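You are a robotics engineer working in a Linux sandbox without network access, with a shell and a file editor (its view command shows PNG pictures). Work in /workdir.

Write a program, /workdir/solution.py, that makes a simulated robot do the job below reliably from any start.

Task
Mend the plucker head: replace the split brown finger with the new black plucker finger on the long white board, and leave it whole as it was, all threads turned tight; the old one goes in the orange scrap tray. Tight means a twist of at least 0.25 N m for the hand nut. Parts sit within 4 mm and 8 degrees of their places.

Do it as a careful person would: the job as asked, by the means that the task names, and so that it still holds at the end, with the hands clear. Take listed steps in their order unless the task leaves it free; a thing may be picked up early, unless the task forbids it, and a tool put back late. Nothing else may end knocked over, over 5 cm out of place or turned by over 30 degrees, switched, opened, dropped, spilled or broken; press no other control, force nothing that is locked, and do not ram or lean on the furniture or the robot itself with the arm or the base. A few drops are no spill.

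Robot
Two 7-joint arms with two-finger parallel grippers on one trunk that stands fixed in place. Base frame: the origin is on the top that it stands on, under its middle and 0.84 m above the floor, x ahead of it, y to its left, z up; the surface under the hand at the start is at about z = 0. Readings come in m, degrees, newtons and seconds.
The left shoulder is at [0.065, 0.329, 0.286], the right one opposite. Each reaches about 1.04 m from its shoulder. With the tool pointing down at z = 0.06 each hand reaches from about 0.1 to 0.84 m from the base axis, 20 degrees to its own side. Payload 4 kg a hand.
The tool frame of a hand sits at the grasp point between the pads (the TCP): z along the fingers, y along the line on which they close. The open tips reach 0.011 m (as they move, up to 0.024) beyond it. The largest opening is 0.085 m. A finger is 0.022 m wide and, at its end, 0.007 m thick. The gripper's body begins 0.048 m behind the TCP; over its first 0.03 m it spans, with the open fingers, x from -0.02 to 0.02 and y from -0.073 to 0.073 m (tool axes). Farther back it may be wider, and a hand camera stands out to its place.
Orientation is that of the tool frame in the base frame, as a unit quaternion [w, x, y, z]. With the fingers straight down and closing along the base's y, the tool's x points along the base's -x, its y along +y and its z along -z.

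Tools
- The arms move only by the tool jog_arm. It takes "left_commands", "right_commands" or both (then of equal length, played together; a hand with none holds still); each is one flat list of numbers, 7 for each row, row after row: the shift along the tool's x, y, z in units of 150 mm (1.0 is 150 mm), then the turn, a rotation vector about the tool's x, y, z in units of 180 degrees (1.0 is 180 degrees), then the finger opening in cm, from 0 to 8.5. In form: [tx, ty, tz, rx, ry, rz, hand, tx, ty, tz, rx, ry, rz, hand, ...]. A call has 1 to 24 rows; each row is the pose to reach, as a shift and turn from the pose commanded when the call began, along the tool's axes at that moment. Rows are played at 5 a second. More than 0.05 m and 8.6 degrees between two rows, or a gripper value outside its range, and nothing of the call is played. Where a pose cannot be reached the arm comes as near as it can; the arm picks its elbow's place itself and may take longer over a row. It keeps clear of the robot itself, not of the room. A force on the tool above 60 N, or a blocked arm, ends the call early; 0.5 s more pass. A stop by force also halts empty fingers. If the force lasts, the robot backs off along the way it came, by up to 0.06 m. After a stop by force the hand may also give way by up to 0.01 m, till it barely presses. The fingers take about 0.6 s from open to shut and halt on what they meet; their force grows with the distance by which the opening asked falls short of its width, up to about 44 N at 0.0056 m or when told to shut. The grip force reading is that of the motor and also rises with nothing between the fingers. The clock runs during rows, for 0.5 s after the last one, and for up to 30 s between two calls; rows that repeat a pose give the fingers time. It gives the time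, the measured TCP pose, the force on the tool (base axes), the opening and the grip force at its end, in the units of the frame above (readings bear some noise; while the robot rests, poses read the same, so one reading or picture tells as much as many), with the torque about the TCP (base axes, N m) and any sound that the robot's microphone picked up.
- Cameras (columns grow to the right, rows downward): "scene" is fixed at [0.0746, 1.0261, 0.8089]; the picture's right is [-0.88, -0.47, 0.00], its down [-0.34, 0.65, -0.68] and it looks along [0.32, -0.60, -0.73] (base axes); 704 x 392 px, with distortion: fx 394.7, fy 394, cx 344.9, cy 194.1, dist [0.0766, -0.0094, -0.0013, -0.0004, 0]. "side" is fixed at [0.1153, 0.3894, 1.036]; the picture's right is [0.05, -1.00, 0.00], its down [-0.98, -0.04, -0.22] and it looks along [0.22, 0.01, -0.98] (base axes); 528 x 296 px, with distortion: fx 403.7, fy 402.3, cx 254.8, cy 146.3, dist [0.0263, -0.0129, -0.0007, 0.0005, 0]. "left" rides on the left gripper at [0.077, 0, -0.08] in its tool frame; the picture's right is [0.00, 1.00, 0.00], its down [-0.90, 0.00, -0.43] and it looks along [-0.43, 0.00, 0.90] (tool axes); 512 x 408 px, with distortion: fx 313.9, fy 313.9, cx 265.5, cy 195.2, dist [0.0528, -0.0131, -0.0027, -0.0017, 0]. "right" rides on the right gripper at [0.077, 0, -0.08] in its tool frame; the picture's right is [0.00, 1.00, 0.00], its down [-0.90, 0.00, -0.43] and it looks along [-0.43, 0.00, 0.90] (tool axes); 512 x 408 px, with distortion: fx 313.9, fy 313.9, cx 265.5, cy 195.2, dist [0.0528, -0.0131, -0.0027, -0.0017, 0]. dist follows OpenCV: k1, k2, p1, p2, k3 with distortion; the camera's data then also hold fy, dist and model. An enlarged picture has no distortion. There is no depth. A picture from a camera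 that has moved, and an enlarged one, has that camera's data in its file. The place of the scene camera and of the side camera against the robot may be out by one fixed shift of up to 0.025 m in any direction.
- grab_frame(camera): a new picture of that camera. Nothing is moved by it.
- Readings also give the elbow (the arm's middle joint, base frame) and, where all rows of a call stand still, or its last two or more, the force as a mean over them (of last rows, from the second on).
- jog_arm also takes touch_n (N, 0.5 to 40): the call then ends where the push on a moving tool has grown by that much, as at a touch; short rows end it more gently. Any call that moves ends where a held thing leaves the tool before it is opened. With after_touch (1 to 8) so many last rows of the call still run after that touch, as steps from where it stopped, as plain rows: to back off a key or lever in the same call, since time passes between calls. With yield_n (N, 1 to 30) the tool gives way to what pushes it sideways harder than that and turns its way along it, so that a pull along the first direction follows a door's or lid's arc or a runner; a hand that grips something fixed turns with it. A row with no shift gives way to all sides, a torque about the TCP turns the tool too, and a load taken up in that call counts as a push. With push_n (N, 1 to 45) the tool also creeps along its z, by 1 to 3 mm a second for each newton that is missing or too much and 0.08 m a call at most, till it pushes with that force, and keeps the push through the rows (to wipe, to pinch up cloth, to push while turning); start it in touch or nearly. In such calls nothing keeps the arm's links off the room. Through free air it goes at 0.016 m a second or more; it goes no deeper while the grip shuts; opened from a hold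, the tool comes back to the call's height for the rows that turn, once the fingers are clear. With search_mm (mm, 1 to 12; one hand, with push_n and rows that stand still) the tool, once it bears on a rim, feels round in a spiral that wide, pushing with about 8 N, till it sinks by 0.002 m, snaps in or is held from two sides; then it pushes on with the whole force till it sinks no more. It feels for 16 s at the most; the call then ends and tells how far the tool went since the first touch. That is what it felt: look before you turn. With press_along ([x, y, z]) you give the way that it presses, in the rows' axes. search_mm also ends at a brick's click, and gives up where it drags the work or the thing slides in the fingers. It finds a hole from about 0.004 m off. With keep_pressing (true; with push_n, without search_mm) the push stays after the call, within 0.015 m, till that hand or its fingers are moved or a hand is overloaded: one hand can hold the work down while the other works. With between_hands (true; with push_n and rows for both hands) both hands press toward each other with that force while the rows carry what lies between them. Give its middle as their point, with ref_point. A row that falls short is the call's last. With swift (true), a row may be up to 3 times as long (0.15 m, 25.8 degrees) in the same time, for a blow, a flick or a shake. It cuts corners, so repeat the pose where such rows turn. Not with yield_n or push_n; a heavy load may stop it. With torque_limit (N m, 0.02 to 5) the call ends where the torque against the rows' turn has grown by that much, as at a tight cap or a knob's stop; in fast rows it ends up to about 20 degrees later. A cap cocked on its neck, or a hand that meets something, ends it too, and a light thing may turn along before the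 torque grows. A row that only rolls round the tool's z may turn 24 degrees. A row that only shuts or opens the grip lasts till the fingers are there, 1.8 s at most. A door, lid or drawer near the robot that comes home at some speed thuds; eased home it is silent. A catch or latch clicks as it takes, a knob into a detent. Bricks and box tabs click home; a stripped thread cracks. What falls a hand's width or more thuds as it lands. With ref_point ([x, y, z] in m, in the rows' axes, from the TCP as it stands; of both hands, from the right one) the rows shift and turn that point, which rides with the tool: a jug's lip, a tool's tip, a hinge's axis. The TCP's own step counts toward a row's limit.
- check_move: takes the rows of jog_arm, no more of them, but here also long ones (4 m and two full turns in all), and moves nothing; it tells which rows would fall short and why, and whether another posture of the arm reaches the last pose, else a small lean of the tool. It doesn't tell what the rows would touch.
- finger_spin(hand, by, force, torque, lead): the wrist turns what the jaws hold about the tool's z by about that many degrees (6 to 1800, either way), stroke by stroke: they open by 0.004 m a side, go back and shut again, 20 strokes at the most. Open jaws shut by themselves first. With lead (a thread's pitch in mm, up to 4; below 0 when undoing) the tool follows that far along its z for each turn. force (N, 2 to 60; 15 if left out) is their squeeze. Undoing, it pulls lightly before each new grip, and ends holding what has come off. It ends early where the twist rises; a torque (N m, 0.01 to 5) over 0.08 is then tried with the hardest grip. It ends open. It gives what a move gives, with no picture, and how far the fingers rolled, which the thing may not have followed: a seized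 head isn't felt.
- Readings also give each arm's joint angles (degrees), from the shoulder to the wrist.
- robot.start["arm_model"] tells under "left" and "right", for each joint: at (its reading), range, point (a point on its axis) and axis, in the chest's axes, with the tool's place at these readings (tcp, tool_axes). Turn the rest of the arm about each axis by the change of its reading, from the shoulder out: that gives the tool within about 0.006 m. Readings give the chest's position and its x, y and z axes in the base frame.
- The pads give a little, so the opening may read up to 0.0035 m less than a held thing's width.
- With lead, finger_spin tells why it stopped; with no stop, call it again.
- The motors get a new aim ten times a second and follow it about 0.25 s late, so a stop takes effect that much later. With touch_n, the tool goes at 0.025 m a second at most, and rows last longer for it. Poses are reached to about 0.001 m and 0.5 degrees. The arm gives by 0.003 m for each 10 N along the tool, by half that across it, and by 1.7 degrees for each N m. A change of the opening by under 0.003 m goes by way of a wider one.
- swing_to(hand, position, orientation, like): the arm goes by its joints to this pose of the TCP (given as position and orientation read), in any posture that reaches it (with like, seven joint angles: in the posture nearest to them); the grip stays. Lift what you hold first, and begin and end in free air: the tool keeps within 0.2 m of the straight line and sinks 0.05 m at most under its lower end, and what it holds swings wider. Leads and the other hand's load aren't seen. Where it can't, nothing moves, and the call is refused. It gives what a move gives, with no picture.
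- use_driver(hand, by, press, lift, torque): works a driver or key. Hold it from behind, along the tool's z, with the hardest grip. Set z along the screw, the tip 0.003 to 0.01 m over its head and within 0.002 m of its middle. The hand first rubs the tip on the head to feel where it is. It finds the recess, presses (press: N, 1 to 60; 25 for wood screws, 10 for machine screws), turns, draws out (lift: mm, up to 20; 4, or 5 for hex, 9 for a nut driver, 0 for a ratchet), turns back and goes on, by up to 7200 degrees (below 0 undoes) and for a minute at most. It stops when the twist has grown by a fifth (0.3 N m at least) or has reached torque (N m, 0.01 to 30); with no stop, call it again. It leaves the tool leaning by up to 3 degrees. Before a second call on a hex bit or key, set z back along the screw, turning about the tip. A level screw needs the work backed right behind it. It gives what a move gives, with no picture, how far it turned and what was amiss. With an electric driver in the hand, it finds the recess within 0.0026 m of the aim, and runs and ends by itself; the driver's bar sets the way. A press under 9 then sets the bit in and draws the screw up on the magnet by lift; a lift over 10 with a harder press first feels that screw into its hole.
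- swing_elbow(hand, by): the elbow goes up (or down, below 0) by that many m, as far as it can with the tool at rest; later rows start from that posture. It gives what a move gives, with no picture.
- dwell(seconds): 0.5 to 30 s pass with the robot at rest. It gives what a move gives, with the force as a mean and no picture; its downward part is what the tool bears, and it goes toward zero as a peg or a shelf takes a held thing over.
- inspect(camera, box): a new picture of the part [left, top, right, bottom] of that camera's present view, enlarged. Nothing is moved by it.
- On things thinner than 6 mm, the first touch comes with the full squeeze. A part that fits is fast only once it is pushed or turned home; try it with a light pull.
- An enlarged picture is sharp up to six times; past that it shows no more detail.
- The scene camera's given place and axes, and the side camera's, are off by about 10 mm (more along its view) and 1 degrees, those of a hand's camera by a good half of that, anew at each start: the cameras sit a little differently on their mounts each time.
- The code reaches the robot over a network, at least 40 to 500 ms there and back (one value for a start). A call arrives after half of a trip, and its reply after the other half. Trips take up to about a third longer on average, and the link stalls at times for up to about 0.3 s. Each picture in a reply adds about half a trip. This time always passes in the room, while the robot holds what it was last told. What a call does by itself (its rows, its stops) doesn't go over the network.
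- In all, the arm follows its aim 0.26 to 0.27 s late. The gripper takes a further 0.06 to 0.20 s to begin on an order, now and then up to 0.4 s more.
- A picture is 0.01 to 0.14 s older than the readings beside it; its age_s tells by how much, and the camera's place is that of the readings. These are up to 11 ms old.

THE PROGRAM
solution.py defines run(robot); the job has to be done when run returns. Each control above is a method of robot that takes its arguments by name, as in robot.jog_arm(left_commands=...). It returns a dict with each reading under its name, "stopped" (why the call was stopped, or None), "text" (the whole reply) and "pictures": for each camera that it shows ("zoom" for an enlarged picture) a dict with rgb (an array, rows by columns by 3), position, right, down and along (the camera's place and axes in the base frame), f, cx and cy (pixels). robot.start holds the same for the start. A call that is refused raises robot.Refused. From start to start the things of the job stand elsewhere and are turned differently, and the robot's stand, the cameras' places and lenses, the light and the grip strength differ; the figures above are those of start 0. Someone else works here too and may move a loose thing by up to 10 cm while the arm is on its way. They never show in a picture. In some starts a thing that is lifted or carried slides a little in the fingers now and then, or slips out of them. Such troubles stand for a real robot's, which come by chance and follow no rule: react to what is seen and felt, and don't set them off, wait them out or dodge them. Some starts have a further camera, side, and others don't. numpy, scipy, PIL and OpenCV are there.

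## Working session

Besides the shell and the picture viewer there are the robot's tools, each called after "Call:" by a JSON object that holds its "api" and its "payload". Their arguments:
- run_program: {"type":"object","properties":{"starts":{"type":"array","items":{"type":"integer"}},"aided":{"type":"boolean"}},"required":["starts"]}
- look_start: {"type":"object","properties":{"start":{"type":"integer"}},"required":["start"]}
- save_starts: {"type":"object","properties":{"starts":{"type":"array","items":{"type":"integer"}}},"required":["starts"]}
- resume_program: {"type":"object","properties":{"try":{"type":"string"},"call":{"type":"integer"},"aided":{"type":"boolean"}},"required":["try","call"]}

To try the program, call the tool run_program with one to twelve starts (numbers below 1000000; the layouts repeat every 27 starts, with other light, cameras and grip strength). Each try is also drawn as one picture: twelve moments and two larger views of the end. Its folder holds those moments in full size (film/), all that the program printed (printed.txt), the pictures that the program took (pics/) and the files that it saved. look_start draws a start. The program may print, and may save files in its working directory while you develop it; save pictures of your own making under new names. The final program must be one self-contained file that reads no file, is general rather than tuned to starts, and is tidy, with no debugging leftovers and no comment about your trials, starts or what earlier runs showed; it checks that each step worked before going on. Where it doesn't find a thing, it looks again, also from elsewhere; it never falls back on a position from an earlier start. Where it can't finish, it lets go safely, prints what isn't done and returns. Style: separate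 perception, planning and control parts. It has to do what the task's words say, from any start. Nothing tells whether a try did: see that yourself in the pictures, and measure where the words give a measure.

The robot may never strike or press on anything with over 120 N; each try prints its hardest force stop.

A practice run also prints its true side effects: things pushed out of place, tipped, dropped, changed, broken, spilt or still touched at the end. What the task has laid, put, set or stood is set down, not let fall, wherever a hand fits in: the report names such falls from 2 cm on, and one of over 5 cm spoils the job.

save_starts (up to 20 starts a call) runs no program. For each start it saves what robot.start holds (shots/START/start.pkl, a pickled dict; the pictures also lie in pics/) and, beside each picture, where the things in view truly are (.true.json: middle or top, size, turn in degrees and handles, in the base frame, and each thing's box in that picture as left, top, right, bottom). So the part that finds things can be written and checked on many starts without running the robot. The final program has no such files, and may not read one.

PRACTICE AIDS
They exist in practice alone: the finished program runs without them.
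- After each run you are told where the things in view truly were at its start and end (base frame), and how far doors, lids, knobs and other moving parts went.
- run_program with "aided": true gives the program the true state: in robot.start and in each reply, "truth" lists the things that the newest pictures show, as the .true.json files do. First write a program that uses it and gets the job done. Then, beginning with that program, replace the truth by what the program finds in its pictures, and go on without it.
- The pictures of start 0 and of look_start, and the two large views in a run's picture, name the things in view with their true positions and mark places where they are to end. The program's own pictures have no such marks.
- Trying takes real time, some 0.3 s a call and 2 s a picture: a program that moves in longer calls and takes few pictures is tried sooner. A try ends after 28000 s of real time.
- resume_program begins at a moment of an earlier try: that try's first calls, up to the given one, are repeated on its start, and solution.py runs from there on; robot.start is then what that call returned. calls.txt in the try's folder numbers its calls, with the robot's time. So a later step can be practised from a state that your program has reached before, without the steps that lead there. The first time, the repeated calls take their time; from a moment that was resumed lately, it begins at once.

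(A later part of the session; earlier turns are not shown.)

View /workdir/tmp/a.png

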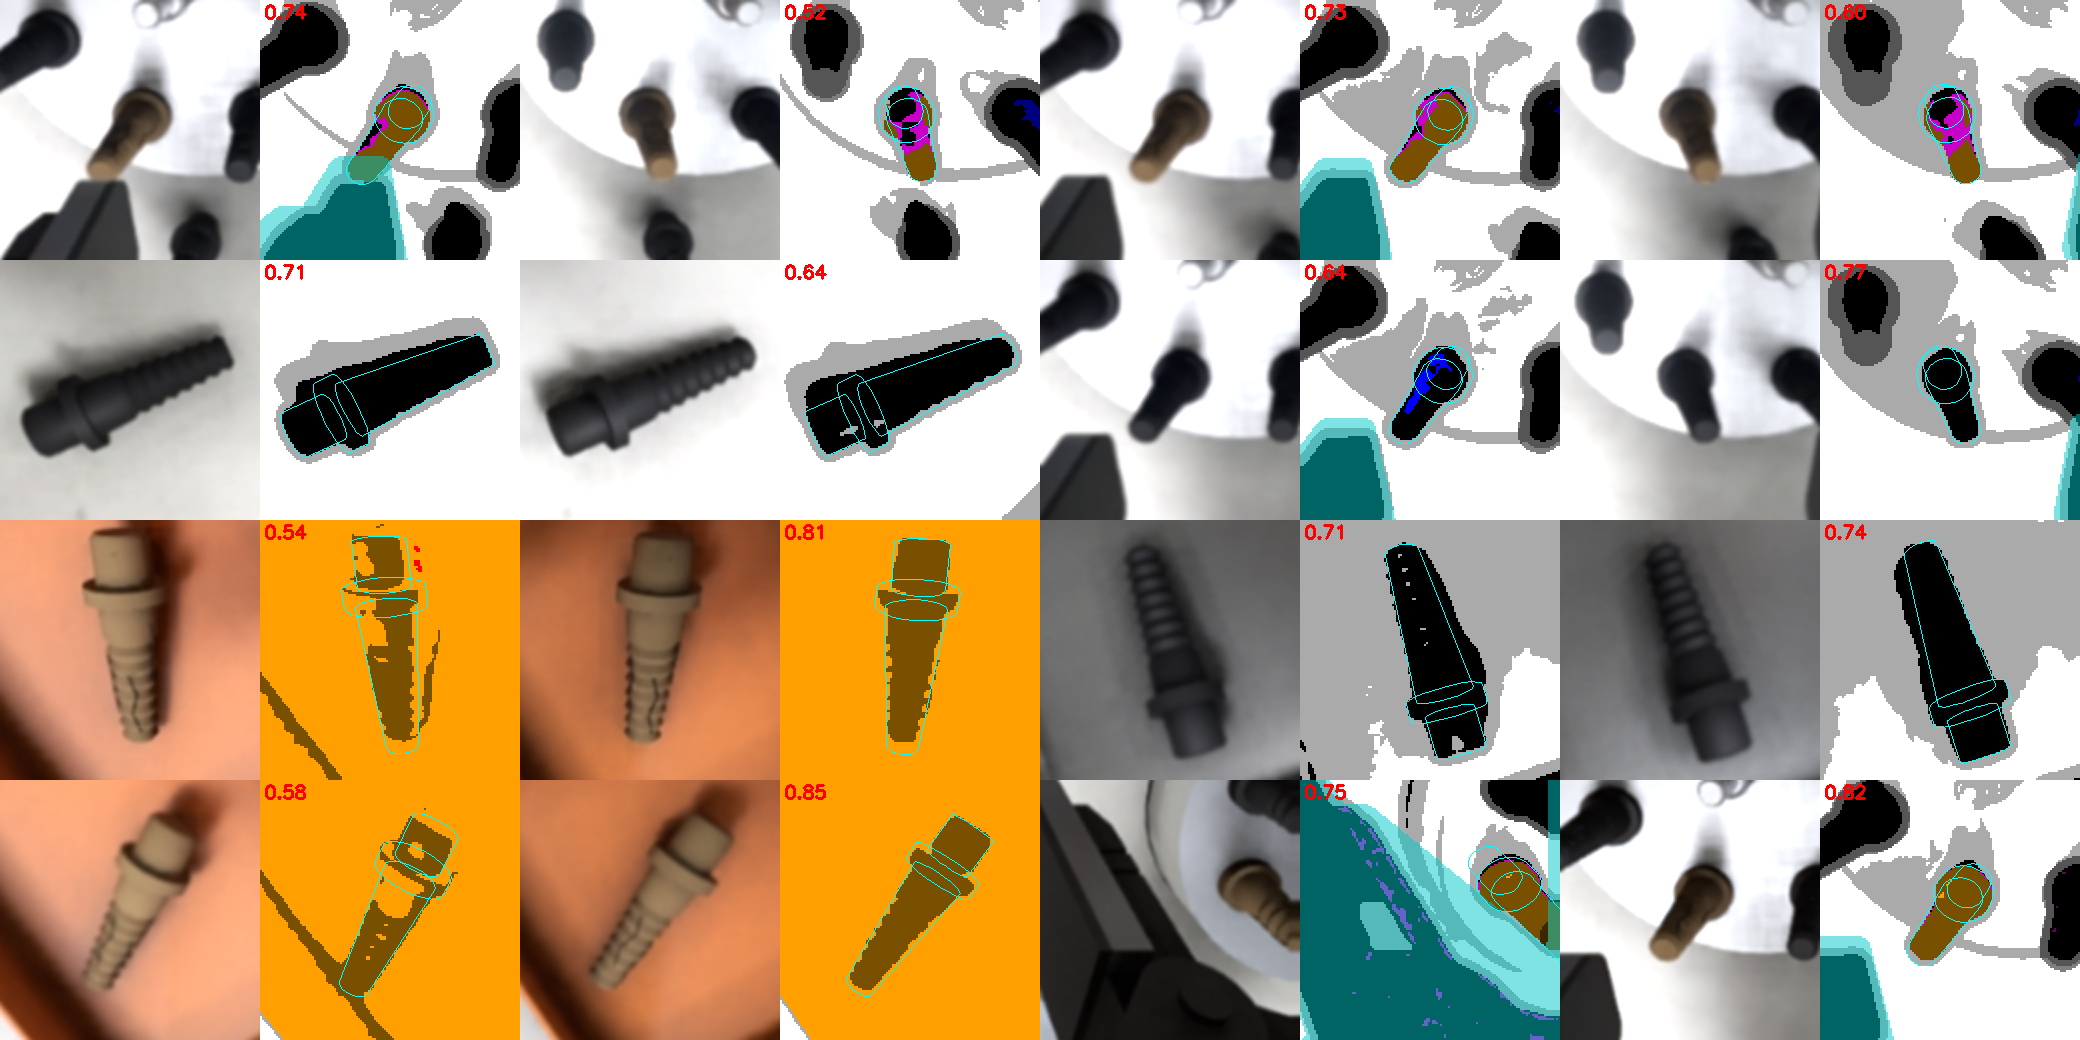

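```bash
cd /workdir && ls && wc -l src/*.py && cat src/a_base.py src/b_view.py
```

```text
__pycache__
build.sh
dev.py
ex.py
fake.py
kin.py
lib0.py
lib1.py
mont.py
old
ov.py
pics
runs
shots
show.py
solution.py
src
start0
sub.py
suffix.py
summ.py
tile.py
tmp
widths.py
  308 src/a_base.py
  391 src/b_view.py
  281 src/c_plan.py
  164 src/d_arm.py
  385 src/e_job.py
 1529 total
"""Mend the plucker head: swap its split brown finger for the new black one.

The left arm does the work and sees with its hand camera. The program looks over the bench,
picks the next step from what it sees, does it and looks again, so that a part that slipped
or was moved is simply found anew. Sections: geometry, perception, planning, control, job.
Lengths are in metres and angles in degrees unless a name says otherwise.
"""
from collections import Counter
from dataclasses import dataclass, field
from itertools import islice, product, takewhile

import cv2
import numpy as np
from scipy.ndimage import binary_fill_holes, map_coordinates
from scipy.optimize import least_squares
from scipy.spatial.transform import Rotation


class Setback(Exception):
    """A step went wrong in a way that looking again may put right."""


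# ======================================================================================
# Geometry: poses, the shapes of the parts and of the hand, and what is known of the bench
# ======================================================================================

UP = np.array([0.0, 0.0, 1.0])
FINGERS_DOWN = np.diag([1.0, -1.0, -1.0])


def rotation(vector):
    """Matrix of a rotation vector."""
    return cv2.Rodrigues(np.radians(np.asarray(vector, float)))[0]


def rotation_vector(matrix):
    return Rotation.from_matrix(matrix).as_rotvec(degrees=True)


def attitude(tilt, towards):
    """Rotation that tips the z axis towards a bearing and keeps the y axis level."""
    return rotation(towards * UP) @ rotation([0, tilt, 0])


def heading(angle):
    """Level unit vector at this bearing."""
    return np.array([np.cos(np.radians(angle)), np.sin(np.radians(angle)), 0.0])


def bearing(vector):
    return np.degrees(np.arctan2(vector[1], vector[0]))


def wrap(angle, period=360.0):
    return (angle + period / 2) % period - period / 2


def level_distance(a, b):
    return np.hypot(a[0] - b[0], a[1] - b[1])


@dataclass
class Pose:
    """A place and a rotation. A part's own z is its axis, pointing to its top."""
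    p: np.ndarray = field(default_factory=lambda: np.zeros(3))
    R: np.ndarray = field(default_factory=lambda: np.eye(3))

    def __matmul__(self, other):
        return Pose(self.apply(other.p), self.R @ other.R)

    def apply(self, points):
        return np.asarray(points) @ self.R.T + self.p

    def inverse(self):
        return Pose(-self.R.T @ self.p, self.R.T)

    def nudged(self, change):
        """Shifted by change[:3] and turned about its own place by change[3:]."""
        return Pose(self.p + change[:3], rotation(change[3:]) @ self.R)

    def spun(self, angle):
        """Turned about its own axis."""
        return Pose(self.p, self.R @ rotation(angle * UP))

    @property
    def axis(self):
        return self.R[:, 2]

    @property
    def tilt(self):
        return np.degrees(np.arccos(np.clip(self.R[2, 2], -1, 1)))

    @property
    def spin(self):
        return bearing(self.R[:, 0])


def tool_rotation(yaw, lean):
    """The tool pointing down with its camera towards yaw, its tips leaning that same way."""
    return attitude(-lean, yaw) @ FINGERS_DOWN


def stance_of(tool, near):
    """A tool pose as six numbers that blend well: place, lean as a level rotation vector, yaw.

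    The yaw is counted through full turns, as the wrist does, and taken nearest to `near`.
    """
    lean = (180 - tool.tilt) * heading(bearing(tool.axis) - 90)
    yaw = bearing(rotation(-lean) @ tool.R[:, 0])
    return np.r_[tool.p, lean[:2], near + wrap(yaw - near)]


def pose_of(stance):
    return Pose(stance[:3], rotation([*stance[3:5], 0]) @ rotation(stance[5] * UP) @ FINGERS_DOWN)


def raised(stance, height):
    return stance + [0, 0, height, 0, 0, 0]


def alike(stance, other, distance, angle):
    return np.abs((stance - other) / np.repeat([distance, angle], 3)).max() < 1


def blend(start, goal, step, turn=7.0):
    """Stances on the straight way to the goal, no more than a step and a turn apart."""
    change = goal - start
    count = int(np.ceil(max(np.linalg.norm(change[:3]) / step, np.linalg.norm(change[3:]) / turn, 1)))
    return np.linspace(start, goal, count + 1)[1:]


def circle(radius, z, centre=(0, 0), count=24):
    angle = np.linspace(0, 2 * np.pi, count, endpoint=False)
    return np.c_[centre[0] + radius * np.cos(angle), centre[1] + radius * np.sin(angle), np.full(count, z)]


@dataclass(eq=False)
class Shape:
    """Something turned: convex sections (z0, r0, z1, r1) along its axis, perhaps with holes."""
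    name: str
    colour: str
    sections: list
    holes: list = ()
    copies: list = ((0, 0),)

    def __post_init__(self):
        self.pieces = [np.vstack([circle(r, z, centre, 64 if r > 0.05 else 24) for z, r in ((z0, r0), (z1, r1))])
                       for centre in self.copies for z0, r0, z1, r1 in self.sections]
        self.points = np.vstack([*self.pieces, *self.holes])
        self.radius = np.linalg.norm(self.points[:, :2], axis=1).max()

    def lowest(self, pose):
        return pose.apply(self.points)[:, 2].min()

    def resting(self, place, turn):
        """The pose with this rotation that just touches the level surface at the place."""
        return Pose(place - UP * self.lowest(Pose(R=turn)), turn)


@dataclass(eq=False)
class Part(Shape):
    """A shape that the hand moves."""
    width: float = 0.0      # between the pads
    pinches: tuple = (0.0,) # where on its axis the pads may aim, best first
    backs: tuple = ()       # how far the TCP may stay behind that point, best first
    slant: int = 0          # the most that the tool may slant against its axis
    seat: float = 0.0       # height of its middle above the hub's underside when fitted
    entry: float = 0.0      # how far it slides down into that seat
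    lying: int = 0          # its tilt when it lies on its side
    attitudes: list = ()    # ways that it may come to rest

    def grips(self, slant=180):
        """Poses of the part in the tool frame, the most natural first."""
        most = min(slant, self.slant)
        for pinch, angle, back in product(self.pinches, sorted(range(-most, most + 1, 5), key=abs), self.backs):
            turn = tool_rotation(0, angle)
            yield Pose(pinch * UP - back * turn[:, 2], turn).inverse()


SOCKETS = [0.068 * heading(45 * k)[:2] for k in range(8)]
THREAD_PITCH, THREAD_LENGTH = 0.0015, 0.009
TRAY_LENGTH, TRAY_FLOOR, TRAY_RIM = 0.17, 0.004, 0.034
BOARD_THICKNESS = 0.014

FINGER = dict(sections=[(-0.035, 0.0082, -0.021, 0.0082), (-0.021, 0.0127, -0.015, 0.0127),
                        (-0.015, 0.0095, 0.035, 0.0055)],
              width=0.017, pinches=(0.006, 0.018, 0.028), backs=(0.014, 0.018, 0.022, 0.025), slant=135,
              seat=0.050, entry=0.014, lying=98,
              attitudes=[np.eye(3)] + [attitude(98, way) for way in range(0, 360, 30)]
              + [attitude(50, way) for way in range(0, 360, 60)])
NEW = Part("new finger", "black", **FINGER)
OLD = Part("split finger", "brown", **FINGER)
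BOSS = Shape("the nut's underside", "brass", [(-0.0145, 0.0095, -0.0075, 0.0095)])
KNOB = Shape("the nut without its boss", "red", [(-0.0075, 0.0205, 0.0075, 0.0205)])
NUT = Part("hand nut", "red", BOSS.sections + KNOB.sections,
           width=0.041, backs=(0.010, 0.014, 0.018, 0.022), slant=135, seat=0.0895, entry=0.018, lying=90,
           attitudes=[np.eye(3), FINGERS_DOWN] + [attitude(90, way) for way in range(0, 360, 30)]
           + [attitude(40, way) for way in range(0, 360, 60)])
PLATE = Part("finger plate", "blue", [(-0.020, 0.092, -0.016, 0.092), (-0.016, 0.017, 0.020, 0.017)],
             holes=[circle(0.0105, -0.018, socket) for socket in SOCKETS],
             width=0.034, pinches=(0.002,), backs=(0.015,), slant=30, seat=0.055, entry=0.058,
             attitudes=[attitude(0, spin) for spin in (0, 15, 30)])
DISC = Shape("plate without its holes", PLATE.colour, PLATE.sections)

# The hub's origin is the middle of its underside; its x axis points to the socket to be mended.
HUB = Shape("hub", "steel", [(0.0, 0.095, 0.029, 0.095), (0.029, 0.007, 0.093, 0.007)])
BARE_FINGER = [(0.029, 0.013, 0.035, 0.013), (0.035, 0.0095, 0.085, 0.006)]
COVERED_FINGER = [(0.039, 0.0095, 0.085, 0.006)]


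def fingers_in(sockets, covered):
    """What shows of the fingers in these sockets, with or without the plate over them."""
    return Shape("fingers", "finger", COVERED_FINGER if covered else BARE_FINGER, copies=[SOCKETS[k] for k in sockets])


def tip_reach(width):
    """How far the jaws reach beyond the TCP at this opening."""
    return np.interp(width, [0.016, 0.03, 0.04, 0.06, 0.085], [0.024, 0.0233, 0.0223, 0.0187, 0.011])


def jaw_pieces(width):
    """Convex pieces of both jaws in the tool frame, each as the corners of two rectangles."""
    half, tip = width / 2, tip_reach(width)
    lofts = [((tip, 0.011, half, half + 0.0075), (tip - 0.038, 0.011, half, half + 0.0075)),
             ((tip - 0.010, 0.009, half, half + 0.013), (tip - 0.046, 0.014, half + 0.002, half + 0.022)),
             ((tip - 0.040, 0.014, half + 0.002, half + 0.024), (-0.062, 0.020, 0.004, min(0.073, half + 0.056)))]
    return [np.array([(sx * x, side * y, z) for z, x, *ys in loft for y in ys for sx in (-1, 1)])
            for loft in lofts for side in (-1, 1)]


def hand_points(width):
    """Points on the outside of the hand in the tool frame: jaws, palm, body, camera and wrist."""
    points = []
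    for near, far in (piece.reshape(2, 2, 2, 3) for piece in jaw_pieces(width)):
        corners = np.linspace(near, far, 5)
        points.append(np.linspace(corners[:, :, 0], corners[:, :, 1], 3).reshape(-1, 3))
    points.append(list(product((-0.02, 0, 0.02), np.linspace(-0.03, 0.03, 7), [-0.048])))
    points.append(list(product((0.05, 0.078, 0.106), (-0.022, 0, 0.022), (-0.07, -0.11))))
    points += [circle(0.042, -0.08), circle(0.048, -0.13), circle(0.06, -0.17, (0.03, 0)), circle(0.05, -0.25)]
    return np.vstack(points)


@dataclass
class Tray:
    """As much of the tray as lies open: rows of x, y and the distance from there to the edge."""
    cells: np.ndarray

    @property
    def middle(self):
        return self.cells[self.cells[:, 2] > 0.95 * self.cells[:, 2].max(), :2].mean(0)

    @property
    def edge(self):
        return self.cells[self.cells[:, 2] < 0.003, :2]

    def depth(self, place):
        """How far inside the opening a place is; negative outside it."""
        return (self.cells[:, 2] - np.linalg.norm(self.cells[:, :2] - place[:2], axis=1)).max()


@dataclass
class Bench:
    """What is known of the things on the bench. A part that is missing from `parts` is not known."""
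    hub: Pose = None
    tray: Tray = None
    parts: dict = field(default_factory=dict)
    room: np.ndarray = None     # rows of x, y and the distance from there to anything but bare board
    tight: bool = True

    @property
    def level(self):
        """Height of the board."""
        return self.hub.p[2] if self.hub else BOARD_THICKNESS

    def seat(self, part):
        """The pose of a part when it is fitted."""
        centre = SOCKETS[0] if part in (OLD, NEW) else (0, 0)
        return self.hub @ Pose(np.array([*centre, part.seat]))

    def fitted(self, part, above=0.004):
        """Whether the part sits in its seat, or straight over it by no more than `above`."""
        pose, seat = self.parts.get(part), self.seat(part)
        return (pose is not None and pose.tilt < 8 and level_distance(pose.p, seat.p) < 0.004
                and pose.p[2] - seat.p[2] < above)

    def lies_on(self, part, base):
        """Whether the part is on the hub or the plate, whichever is given."""
        pose, under = self.parts.get(part), self.hub if base is HUB else self.parts.get(base)
        return (pose is not None and under is not None and level_distance(pose.p, under.p) < base.radius
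                and pose.p[2] > base.lowest(under))

    def within_tray(self, pose):
        return self.tray.depth(pose.p) > 0.003 and pose.p[2] < self.level + 0.045

    def in_tray(self, part):
        return part in self.parts and self.within_tray(self.parts[part])

    def overhang(self, points):
        """How far low points stand out beyond the board, where there may be things that are not known."""
        low, board = points[points[:, 2] < 0.16, :2], self.room[self.room[:, 2] > 0.01, :2]
        return np.maximum(board.min(0) - low, low - board.max(0)).max(initial=0) if len(board) else 0

    def things(self, but=()):
        """Shapes and poses of the known things, with the seven sound fingers as one."""
        known = [(part, pose) for part, pose in self.parts.items() if part not in but]
        if self.hub and HUB not in but:
            known += [(HUB, self.hub), (fingers_in(range(1, 8), self.fitted(PLATE)), self.hub)]
        return known


# ======================================================================================
# Perception: colour classes, outlines, and fitting the parts' shapes to them
# ======================================================================================

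FAIR_MATCH, GOOD_MATCH, SURE_MATCH = 0.42, 0.62, 0.74
CELL = 0.0025
GRID = np.dstack(np.mgrid[0.1:0.6:CELL, -0.1:1.0:CELL])     # places on the part of the counter in reach


def grown(mask, pixels):
    kernel = cv2.getStructuringElement(cv2.MORPH_ELLIPSE, (2 * pixels + 1,) * 2)
    return cv2.dilate(mask.astype(np.uint8), kernel).astype(bool)


def balanced(rgb):
    """The picture, smoothed and scaled so that its white surfaces come out as 1, 1, 1."""
    image = cv2.GaussianBlur(rgb.astype(np.float32), (0, 0), 0.8)
    high, low = image.max(2), image.min(2)
    pale = (low > 0.7 * high) & (high > 0.5 * np.percentile(high, 90))
    unclipped = pale & (high < 245)
    cast = np.median(image[unclipped], 0) if unclipped.sum() > 500 else np.ones(3)
    white = max(np.percentile(high[pale], 70), 160.0) if pale.sum() > 500 else 200.0
    return image * (cast.mean() / cast / white).astype(np.float32)


def colour_classes(image):
    """Masks of the colours in the job."""
    hue, _, value = cv2.split(cv2.cvtColor(image, cv2.COLOR_RGB2HSV))
    strength = (value - image.min(2)) / (value + 0.05)
    around = cv2.morphologyEx(value, cv2.MORPH_CLOSE, np.ones((61, 61), np.uint8))
    warm = np.abs(hue - 30) < 18
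    classes = {"blue": (np.abs(hue - 218) < 22) & (strength > 0.27),
               "red": (np.abs(wrap(hue + 12)) < 24) & (strength > 0.24),
               "brass": (np.abs(hue - 45) < 27) & (strength > 0.2),
               "orange": warm & ((strength > 0.5) | (strength > 0.3) & (value > 0.65))}
    dark = ((value < 0.17) | (value < 0.33) & (value < 0.6 * around)) & ~(classes["blue"] | classes["red"])
< truncated lines 378-443 >
... return mask

    def silhouette(self, shape, pose):
        return self.paint(map(pose.apply, shape.pieces), map(pose.apply, shape.holes))

    def gaps(self, shape, pose, pixels):
        """Signed distance in pixels from the shape's silhouette, negative inside it."""
        def gap(points):
            corners = self.outline(pose.apply(points))
            side = np.roll(corners, -1, 0) - corners
            normal = side[:, ::-1] * [1, -1] / (np.linalg.norm(side, axis=1, keepdims=True) + 1e-9)
            return (pixels @ normal.T - (normal * corners).sum(1)).max(1)
        solid = np.min([gap(piece) for piece in shape.pieces], 0)
        return np.max([solid] + [-gap(hole) for hole in shape.holes], 0)


class Sight:
    """What a view shows of one colour, leaving out the jaws and the small things that are known."""

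    def __init__(self, view, colour, things=()):
        self.view, self.open = view, view.open.copy()
        for shape, pose in things:
            if shape not in (HUB, PLATE):
                self.open &= ~grown(view.silhouette(shape, pose), 3)
        if colour == NUT.colour:
            self.open &= ~grown(view.classes[BOSS.colour], 2)
        self.mask = cv2.medianBlur(view.classes[colour].astype(np.uint8), 3)
        self.edges = self._edges()

    def _edges(self):
        """Border pixels of the colour, each moved to where the picture changes most."""
        border = np.array(np.nonzero((self.mask > cv2.erode(self.mask, np.ones((3, 3), np.uint8))) & self.open))
        slope = np.array(np.gradient(cv2.GaussianBlur(self.mask.astype(np.float32), (0, 0), 1.5)))
        slope = slope[:, border[0], border[1]]
        normal = -slope / (np.linalg.norm(slope, axis=0) + 1e-9)
        steps = np.arange(-2.5, 3.6, 0.5)
        line = border[:, :, None] + normal[:, :, None] * steps
        profile = np.stack([map_coordinates(self.view.image[..., c], line, order=1, mode="nearest")
                            for c in range(3)], -1)
        change = np.linalg.norm(profile[:, 2:] - profile[:, :-2], axis=-1) ** 4 + 1e-12
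        return (border + normal * (change @ steps[1:-1] / change.sum(1)))[::-1].T

    def edges_near(self, shape, pose, gate, most=160):
        pixels = self.edges[np.abs(self.view.gaps(shape, pose, self.edges)) < gate]
        return pixels[np.linspace(0, len(pixels) - 1, min(most, len(pixels))).astype(int)]

    def blobs(self):
        """Middle and area of each patch of the colour."""
        solid = cv2.morphologyEx(self.mask & self.open, cv2.MORPH_OPEN, np.ones((5, 5), np.uint8))
        contours = cv2.findContours(solid, cv2.RETR_EXTERNAL, cv2.CHAIN_APPROX_SIMPLE)[0]
        moments = [cv2.moments(cv2.convexHull(contour)) for contour in contours]
        return [(np.array([m["m10"], m["m01"]]) / m["m00"], m["m00"]) for m in moments]

    def tally(self, shape, pose):
        """Counts of pixels inside the silhouette and on a rim round it: all, and those of the colour."""
        inside = self.view.silhouette(shape, pose)
        x, y, width, height = cv2.boundingRect(inside)
        window = np.s_[max(y - 6, 0):y + height + 6, max(x - 6, 0):x + width + 6]
        inside, visible, colour = inside[window] > 0, self.open[window], self.mask[window] > 0
        rim = grown(inside, 5) & ~grown(inside, 1)
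        return np.array([np.count_nonzero(area & visible & kind) for area in (inside, rim) for kind in (True, colour)])


def match(shape, pose, sights):
    """How well the shape explains the pictures: 1 if it is all of its colour and its rim is not."""
    inside, hits, rim, spills = sum(sight.tally(shape, pose) for sight in sights)
    return hits / (inside + 20) - spills / (rim + 1)


def misfit(seen, gate):
    """Residuals of (view, shape, pose, pixels) that grow only slowly for stray edges."""
    gaps = np.concatenate([view.gaps(shape, pose, pixels) for view, shape, pose, pixels in seen]) / (gate / 4)
    return 0.75 * np.sign(gaps) * np.sqrt(np.log1p(gaps ** 2))


def fit_pose(shape, guess, sights, spread, axes=np.eye(3)):
    """The pose near the guess whose silhouettes lie on the colour's edges in all the pictures.

    spread says how far the guess may be off in each shift and turn along the axes.
    """
    def pose(x):
        return guess.nudged(((x * spread).reshape(2, 3) @ axes.T).ravel())

    x = np.zeros(6)
    widest = max(spread[:3]) * max(sight.view.scale(guess.p) for sight in sights)
    for gate in np.geomspace(max(1.3 * widest, 8), 3, 3):
        edges = [(sight.view, sight.edges_near(shape, pose(x), gate)) for sight in sights]
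        x = least_squares(lambda x: np.r_[x, misfit([(view, shape, pose(x), pixels) for view, pixels in edges], gate)],
                          x, max_nfev=12, ftol=1e-3).x
    return pose(x)


def find_whole_head(views, level):
    """Roughly where the head stands on the board: a plate with a nut over it, both at their heights."""
    blues, reds = ([Sight(view, part.colour) for view in views] for part in (PLATE, NUT))
    places = [np.r_[sight.view.on_plane(middle, level + PLATE.seat - 0.016)[:2], level]
              for sight in blues for middle, _ in sight.blobs()]
    scores = [match(DISC, Pose(place + PLATE.seat * UP), blues) + match(NUT, Pose(place + NUT.seat * UP), reds)
              for place in places]
    return places[np.argmax(scores)] if max(scores, default=0) > 0.6 else None


def calibrate(camera, views, head):
    """Fit the camera's mount to views of the whole head from several sides; returns the head's exact place."""
    shapes = [DISC, KNOB]
    sights = [(k, Sight(view, shape.colour)) for view in views for k, shape in enumerate(shapes)]
    spread, mount = np.r_[[0.006] * 3, [0.6] * 3, [0.02, 0.02, 0.02, 0, 0, 0] * 2], camera.mount

    def poses(x):
        change = (x * spread).reshape(3, 6)
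        camera.mount = mount.nudged(change[0])
        for view in views:
            view.eye = view.tool @ camera.mount
        return [Pose(head + part.seat * UP).nudged(change[k]) for k, part in ((1, PLATE), (2, NUT))]

    def residuals(x):
        now = poses(x)
        return np.r_[x, misfit([(view, shapes[k], now[k], pixels) for view, k, pixels in edges], gate)]

    x = np.zeros(len(spread))
    for gate in (30, 12, 5, 3):
        edges = [(sight.view, k, sight.edges_near(shapes[k], poses(x)[k], gate)) for k, sight in sights]
        x = least_squares(residuals, x, max_nfev=12, ftol=1e-3).x
    plate = poses(x)[0]
    for view in views:
        view.aim()
    return plate.p - PLATE.seat * UP


def nut_way_up(pose, views):
    """The nut's pose with its axis through its top, as told by the brass boss on its underside."""
    def evidence(pose):
        total = 0
        for view in views:
            shows = view.open & (view.silhouette(BOSS, pose) > 0)
            if pose.axis @ (view.eye.p - pose.apply(-0.0075 * UP)) > 0:
                shows &= view.silhouette(KNOB, pose) == 0
            total += 2.5 * np.count_nonzero(shows & view.classes[BOSS.colour]) - np.count_nonzero(shows)
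        return total

    return max(pose, Pose(pose.p, pose.R @ FINGERS_DOWN), key=evidence)


def fit_part(part, guess, sights, spread):
    """A part's pose near the guess. The plate's spin and the nut's way up do not show in their outlines."""
    pose = fit_pose({PLATE: DISC, NUT: KNOB}.get(part, part), guess, sights, spread)
    if part is PLATE:
        pose = max((pose.spun(angle) for angle in range(-21, 24, 3)), key=lambda pose: match(PLATE, pose, sights))
        return fit_pose(PLATE, pose, sights, [0.001, 0.001, 0.001, 0, 0, 1])
    return nut_way_up(pose, [sight.view for sight in sights]) if part is NUT else pose


def settled(part, pose):
    """The pose in the nearest attitude in which the part rests on a level surface."""
    if part is PLATE:
        return Pose(pose.p, attitude(0, pose.spin))
    tilt = min((0, part.lying, 180) if part is NUT else (0, part.lying), key=lambda tilt: abs(tilt - pose.tilt))
    return Pose(pose.p, attitude(tilt, bearing(pose.axis)))


def supports(part, place, bench):
    """Heights at which the underside of a part at this place can be."""
    heights = [bench.level - BOARD_THICKNESS, bench.level]
    bases = [pose for shape, pose in bench.things(but=[part]) if shape in (HUB, PLATE)]
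    if (any(level_distance(place, pose.p) < HUB.radius + 0.025 for pose in bases)
            or bench.tray.depth(place) > -0.02):
        heights += list(bench.level + np.arange(0.015, 0.1, 0.015))
    return heights


def guesses_from_blob(part, sights, sight, middle, bench):
    """The likeliest few resting poses of a part that shows as a patch with this middle."""
    best = []
    for turn in part.attitudes:
        rise = -part.lowest(Pose(R=turn))
        poses = [Pose(sight.view.on_plane(middle, height + rise), turn) for height in supports(
            part, sight.view.on_plane(middle, bench.level + 0.04), bench)]
        best.append(max(((match(part, pose, sights), pose) for pose in poses), key=lambda pair: pair[0]))
    return [pose for score, pose in sorted(best, key=lambda pair: -pair[0])[:3] if score > 0.25]


def find_part(part, views, bench, expected=None):
    """Poses where the views show the part, best first. The expected pose is tried first."""
    sights = [Sight(view, part.colour, bench.things(but=[part])) for view in views]

    def rated(pose):
        heights = supports(part, pose.p, bench)
        rests = heights[0] - 0.008 < part.lowest(pose) < heights[-1] + 0.012
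        return match(part, pose, sights) * rests

    def fitted(guess):
        """Score and pose; a part is taken to lean on something only if that fits clearly better."""
        level = fit_part(part, settled(part, guess), sights, [0.01, 0.01, 0.01, 0, 0, 10])
        leaning = fit_part(part, guess, sights, [0.01, 0.01, 0.01, 15, 15, 15])
        return max((rated(level), level), (rated(leaning) - 0.07, leaning), key=lambda pair: pair[0])

    found = [fitted(expected)] if expected else []
    if found and found[0][0] > SURE_MATCH:
        return [found[0][1]]
    for sight in sights:
        for middle, area in sight.blobs():
            place = sight.view.on_plane(middle, bench.level + 0.03)
            size = area / (np.pi * (part.radius * sight.view.scale(place)) ** 2)
            known = any(score > SURE_MATCH and level_distance(place, pose.p) < 0.02 for score, pose in found)
            if 0.3 < size < 5 and on_bench(place) and not known:
                found += [fitted(guess) for guess in guesses_from_blob(part, sights, sight, middle, bench)]
    poses = []
    for score, pose in sorted(found, key=lambda pair: -pair[0]):
        if score > GOOD_MATCH and all(level_distance(pose.p, other.p) > 0.03 for other in poses):
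            poses.append(pose)
    return poses


def on_bench(place):
    """Whether a place is on the part of the counter that the left hand can work on."""
    return 0.12 < place[0] < 0.62 and -0.06 < place[1] < 0.96


def find_hub(views, bench, guess, covered):
    """The hub's pose from its ring of fingers, spun like the guess as nearly as the ring allows."""
    loose = [(part, pose) for part, pose in bench.parts.items() if not bench.fitted(part) or part is NUT]
    sights = [Sight(view, "finger", loose) for view in views]
    ring, sound = fingers_in(range(8), covered), fingers_in(range(1, 8), covered)
    spread = [0.005, 0.005, 0, 0, 0, 4]
    hub = fit_pose(ring, guess, sights, spread)
    if match(sound, hub, sights) < GOOD_MATCH:
        places = sorted((sights[0].view.on_plane(middle, guess.p[2] + 0.05) for middle, _ in sights[0].blobs()),
                        key=lambda place: abs(level_distance(place, guess.p) - 0.068))[:4]
        hubs = [Pose(place - 0.068 * heading(way) - 0.05 * UP, attitude(0, guess.spin + wrap(way - guess.spin, 45)))
                for place in places for way in range(0, 360, 6)]
        hub = fit_pose(ring, max([hub] + hubs, key=lambda pose: match(ring, pose, sights)), sights, spread)
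    return hub if match(ring, hub, sights) > 0.5 else None


def odd_sockets(views, hub, covered):
    """The sockets that are empty or hold a brown finger, the plainest case first."""
    def shares(colour):
        sights = [Sight(view, colour) for view in views]
        tallies = [sum(sight.tally(fingers_in([k], covered), hub) for sight in sights) for k in range(8)]
        return np.array([(hits + 20 * (colour == "finger")) / (inside + 20) for inside, hits, _, _ in tallies])

    black = shares("finger") - shares("brown")
    return [k for k in np.argsort(black) if black[k] < 0.5 * np.median(black)]


def patches_of(cells):
    """The connected patches of a map, the largest first."""
    count, labels = cv2.connectedComponents(cells)
    sizes = np.bincount(labels.ravel())
    return (labels == k for k in sorted(range(1, count), key=lambda k: -sizes[k]))


def depths(patch):
    """Rows of x, y and the distance from there to the outside of the patch, as a map."""
    return np.dstack([GRID, CELL * cv2.distanceTransform(patch.astype(np.uint8), cv2.DIST_L2, 5)])


def find_tray(views, level):
    """Where the views show orange at the height of the tray's rim, and none of them shows white."""
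    orange, white = (np.max([view.from_above(view.classes[colour], level + TRAY_RIM) for view in views], 0)
                     for colour in ("orange", "bare"))
    cells = binary_fill_holes(orange & ~white).astype(np.uint8)
    for patch in islice(patches_of(cv2.morphologyEx(cells, cv2.MORPH_OPEN, np.ones((5, 5), np.uint8))), 4):
        tray = Tray(depths(patch)[patch])
        length = max(cv2.minAreaRect(tray.edge.astype(np.float32))[1])
        if tray.depth(tray.middle) > 0.014 and 0.06 < length < TRAY_LENGTH + 0.04:
            return tray
    return None


def measure_room(views, level):
    """Rows of x, y and the distance from there to the nearest place that no view shows as bare board."""
    bare = np.max([view.from_above(~grown(~(view.classes["bare"] & view.open), 5), level) for view in views], 0)
    large = takewhile(lambda patch: patch.sum() * CELL ** 2 > 0.02, patches_of(bare))
    return depths(sum(large, np.zeros_like(bare)))[::4, ::4].reshape(-1, 3)


def check_grip(part, grip, view, bench):
    """The part's pose in the tool frame as the view shows it, or None if it does not show it well.

    Between the pads a part can only slide, along its axis or downwards.
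    """
    sights = [Sight(view, part.colour, bench.things(but=[part]))]
    held = view.tool @ grip
    slides = [Pose(held.p - way * distance, held.R) for way in (held.axis, UP) for distance in np.arange(-12, 36, 2) / 1000]
    best = max(slides, key=lambda pose: match(part, pose, sights) - 2 * np.linalg.norm(pose.p - held.p))
    pose = fit_pose(KNOB if part is NUT else part, best, sights, [0.0003, 0.0002, 0.001, 0, 0, 0], view.tool.R)
    return view.tool.inverse() @ pose if match(part, pose, sights) > GOOD_MATCH else None
```

```bash
cd /workdir && sed -n 1,105p src/b_view.py
```

```text
# ======================================================================================
# Perception: colour classes, outlines, and fitting the parts' shapes to them
# ======================================================================================

FAIR_MATCH, GOOD_MATCH, SURE_MATCH = 0.42, 0.62, 0.74
CELL = 0.0025
GRID = np.dstack(np.mgrid[0.1:0.6:CELL, -0.1:1.0:CELL])     # places on the part of the counter in reach


def grown(mask, pixels):
    kernel = cv2.getStructuringElement(cv2.MORPH_ELLIPSE, (2 * pixels + 1,) * 2)
    return cv2.dilate(mask.astype(np.uint8), kernel).astype(bool)


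def balanced(rgb):
    """The picture, smoothed and scaled so that its white surfaces come out as 1, 1, 1."""
    image = cv2.GaussianBlur(rgb.astype(np.float32), (0, 0), 0.8)
    high, low = image.max(2), image.min(2)
    pale = (low > 0.7 * high) & (high > 0.5 * np.percentile(high, 90))
    unclipped = pale & (high < 245)
    cast = np.median(image[unclipped], 0) if unclipped.sum() > 500 else np.ones(3)
    white = max(np.percentile(high[pale], 70), 160.0) if pale.sum() > 500 else 200.0
    return image * (cast.mean() / cast / white).astype(np.float32)


def colour_classes(image):
    """Masks of the colours in the job."""
    hue, _, value = cv2.split(cv2.cvtColor(image, cv2.COLOR_RGB2HSV))
    strength = (value - image.min(2)) / (value + 0.05)
    around = cv2.morphologyEx(value, cv2.MORPH_CLOSE, np.ones((61, 61), np.uint8))
    warm = np.abs(hue - 30) < 18
    classes = {"blue": (np.abs(hue - 218) < 22) & (strength > 0.27),
               "red": (np.abs(wrap(hue + 12)) < 24) & (strength > 0.24),
               "brass": (np.abs(hue - 45) < 27) & (strength > 0.2),
               "orange": warm & ((strength > 0.5) | (strength > 0.3) & (value > 0.65))}
    dark = ((value < 0.17) | (value < 0.33) & (value < 0.6 * around)) & ~(classes["blue"] | classes["red"])
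    classes["brown"] = warm & (strength > 0.14) & (value < 0.65) & ~classes["orange"]
    classes["black"] = dark & ~(warm & (strength > 0.22))
    classes["finger"] = dark | classes["brown"] & (strength > 0.22)
    contrast = np.linalg.norm(np.gradient(cv2.GaussianBlur(value, (0, 0), 1.2)), axis=0) / value.clip(0.05)
    classes["bare"] = (value > 0.45) & (value < 1.12) & (strength < 0.15) & (contrast < 0.03)
    return classes


class Camera:
    """The hand camera: its lens, and its mount in the tool frame."""

    def __init__(self, picture, tool):
        self.K = np.array([[picture["f"], 0, picture["cx"]],
                           [0, picture.get("fy", picture["f"]), picture["cy"]], [0, 0, 1]])
        self.size = picture["rgb"].shape[:2]
        self.maps = cv2.initUndistortRectifyMap(self.K, np.array(picture.get("dist", np.zeros(5))), None,
                                                self.K, self.size[::-1], cv2.CV_32FC1)
        self.valid = ~grown(cv2.remap(np.ones(self.size, np.uint8), *self.maps, cv2.INTER_NEAREST) == 0, 2)
        axes = np.c_[picture["right"], picture["down"], picture["along"]]
        self.mount = tool.inverse() @ Pose(np.array(picture["position"]), Rotation.from_matrix(axes).as_matrix())


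class View:
    """One picture of the hand camera, free of distortion, with the hand's state at that time."""

    def __init__(self, camera, rgb, tool, width):
        self.camera, self.tool, self.width = camera, tool, width
        self.image = balanced(cv2.remap(np.ascontiguousarray(rgb), *camera.maps, cv2.INTER_LINEAR,
                                        borderMode=cv2.BORDER_REPLICATE))
        self.classes = colour_classes(self.image)
        self.aim()

    def aim(self):
        """Work out from the camera's mount where it looks from, and which pixels the jaws leave open."""
        self.eye = self.tool @ self.camera.mount
        self.open = self.camera.valid & ~grown(self.paint(map(self.tool.apply, jaw_pieces(self.width))), 3)

    def project(self, points):
        local = (points - self.eye.p) @ self.eye.R
        return local[..., :2] / np.maximum(local[..., 2:], 0.01) * np.diag(self.camera.K)[:2] + self.camera.K[:2, 2]

    def on_plane(self, pixel, height):
        """Where the pixel's ray meets the level plane at this height."""
        ray = self.eye.R @ np.linalg.solve(self.camera.K, [*pixel, 1.0])
        return self.eye.p + ray * (height - self.eye.p[2]) / min(ray[2], -1e-3)

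    def from_above(self, mask, height):
        """The open part of a mask as it falls on the GRID at this height."""
        pixels = self.project(np.dstack([GRID, np.full(GRID.shape[:2], height)])).astype(np.float32)
        return cv2.remap((mask & self.open).astype(np.uint8), pixels[..., 0], pixels[..., 1], cv2.INTER_NEAREST)

    def scale(self, place):
        """Pixels to the metre at this place."""
        return self.camera.K[0, 0] / np.linalg.norm(place - self.eye.p)

    def outline(self, points):
        pixels = self.project(points)
        return pixels[cv2.convexHull(pixels.astype(np.float32), returnPoints=False)[:, 0]]

    def paint(self, pieces, holes=()):
        """Mask of the pixels that these convex pieces cover."""
        mask = np.zeros(self.camera.size, np.uint8)
        for group, value in ((pieces, 1), (holes, 0)):
            for piece in group:
                cv2.fillConvexPoly(mask, np.round(self.outline(piece) * 8).astype(np.int32), value, cv2.LINE_8, 3)
        return mask
```

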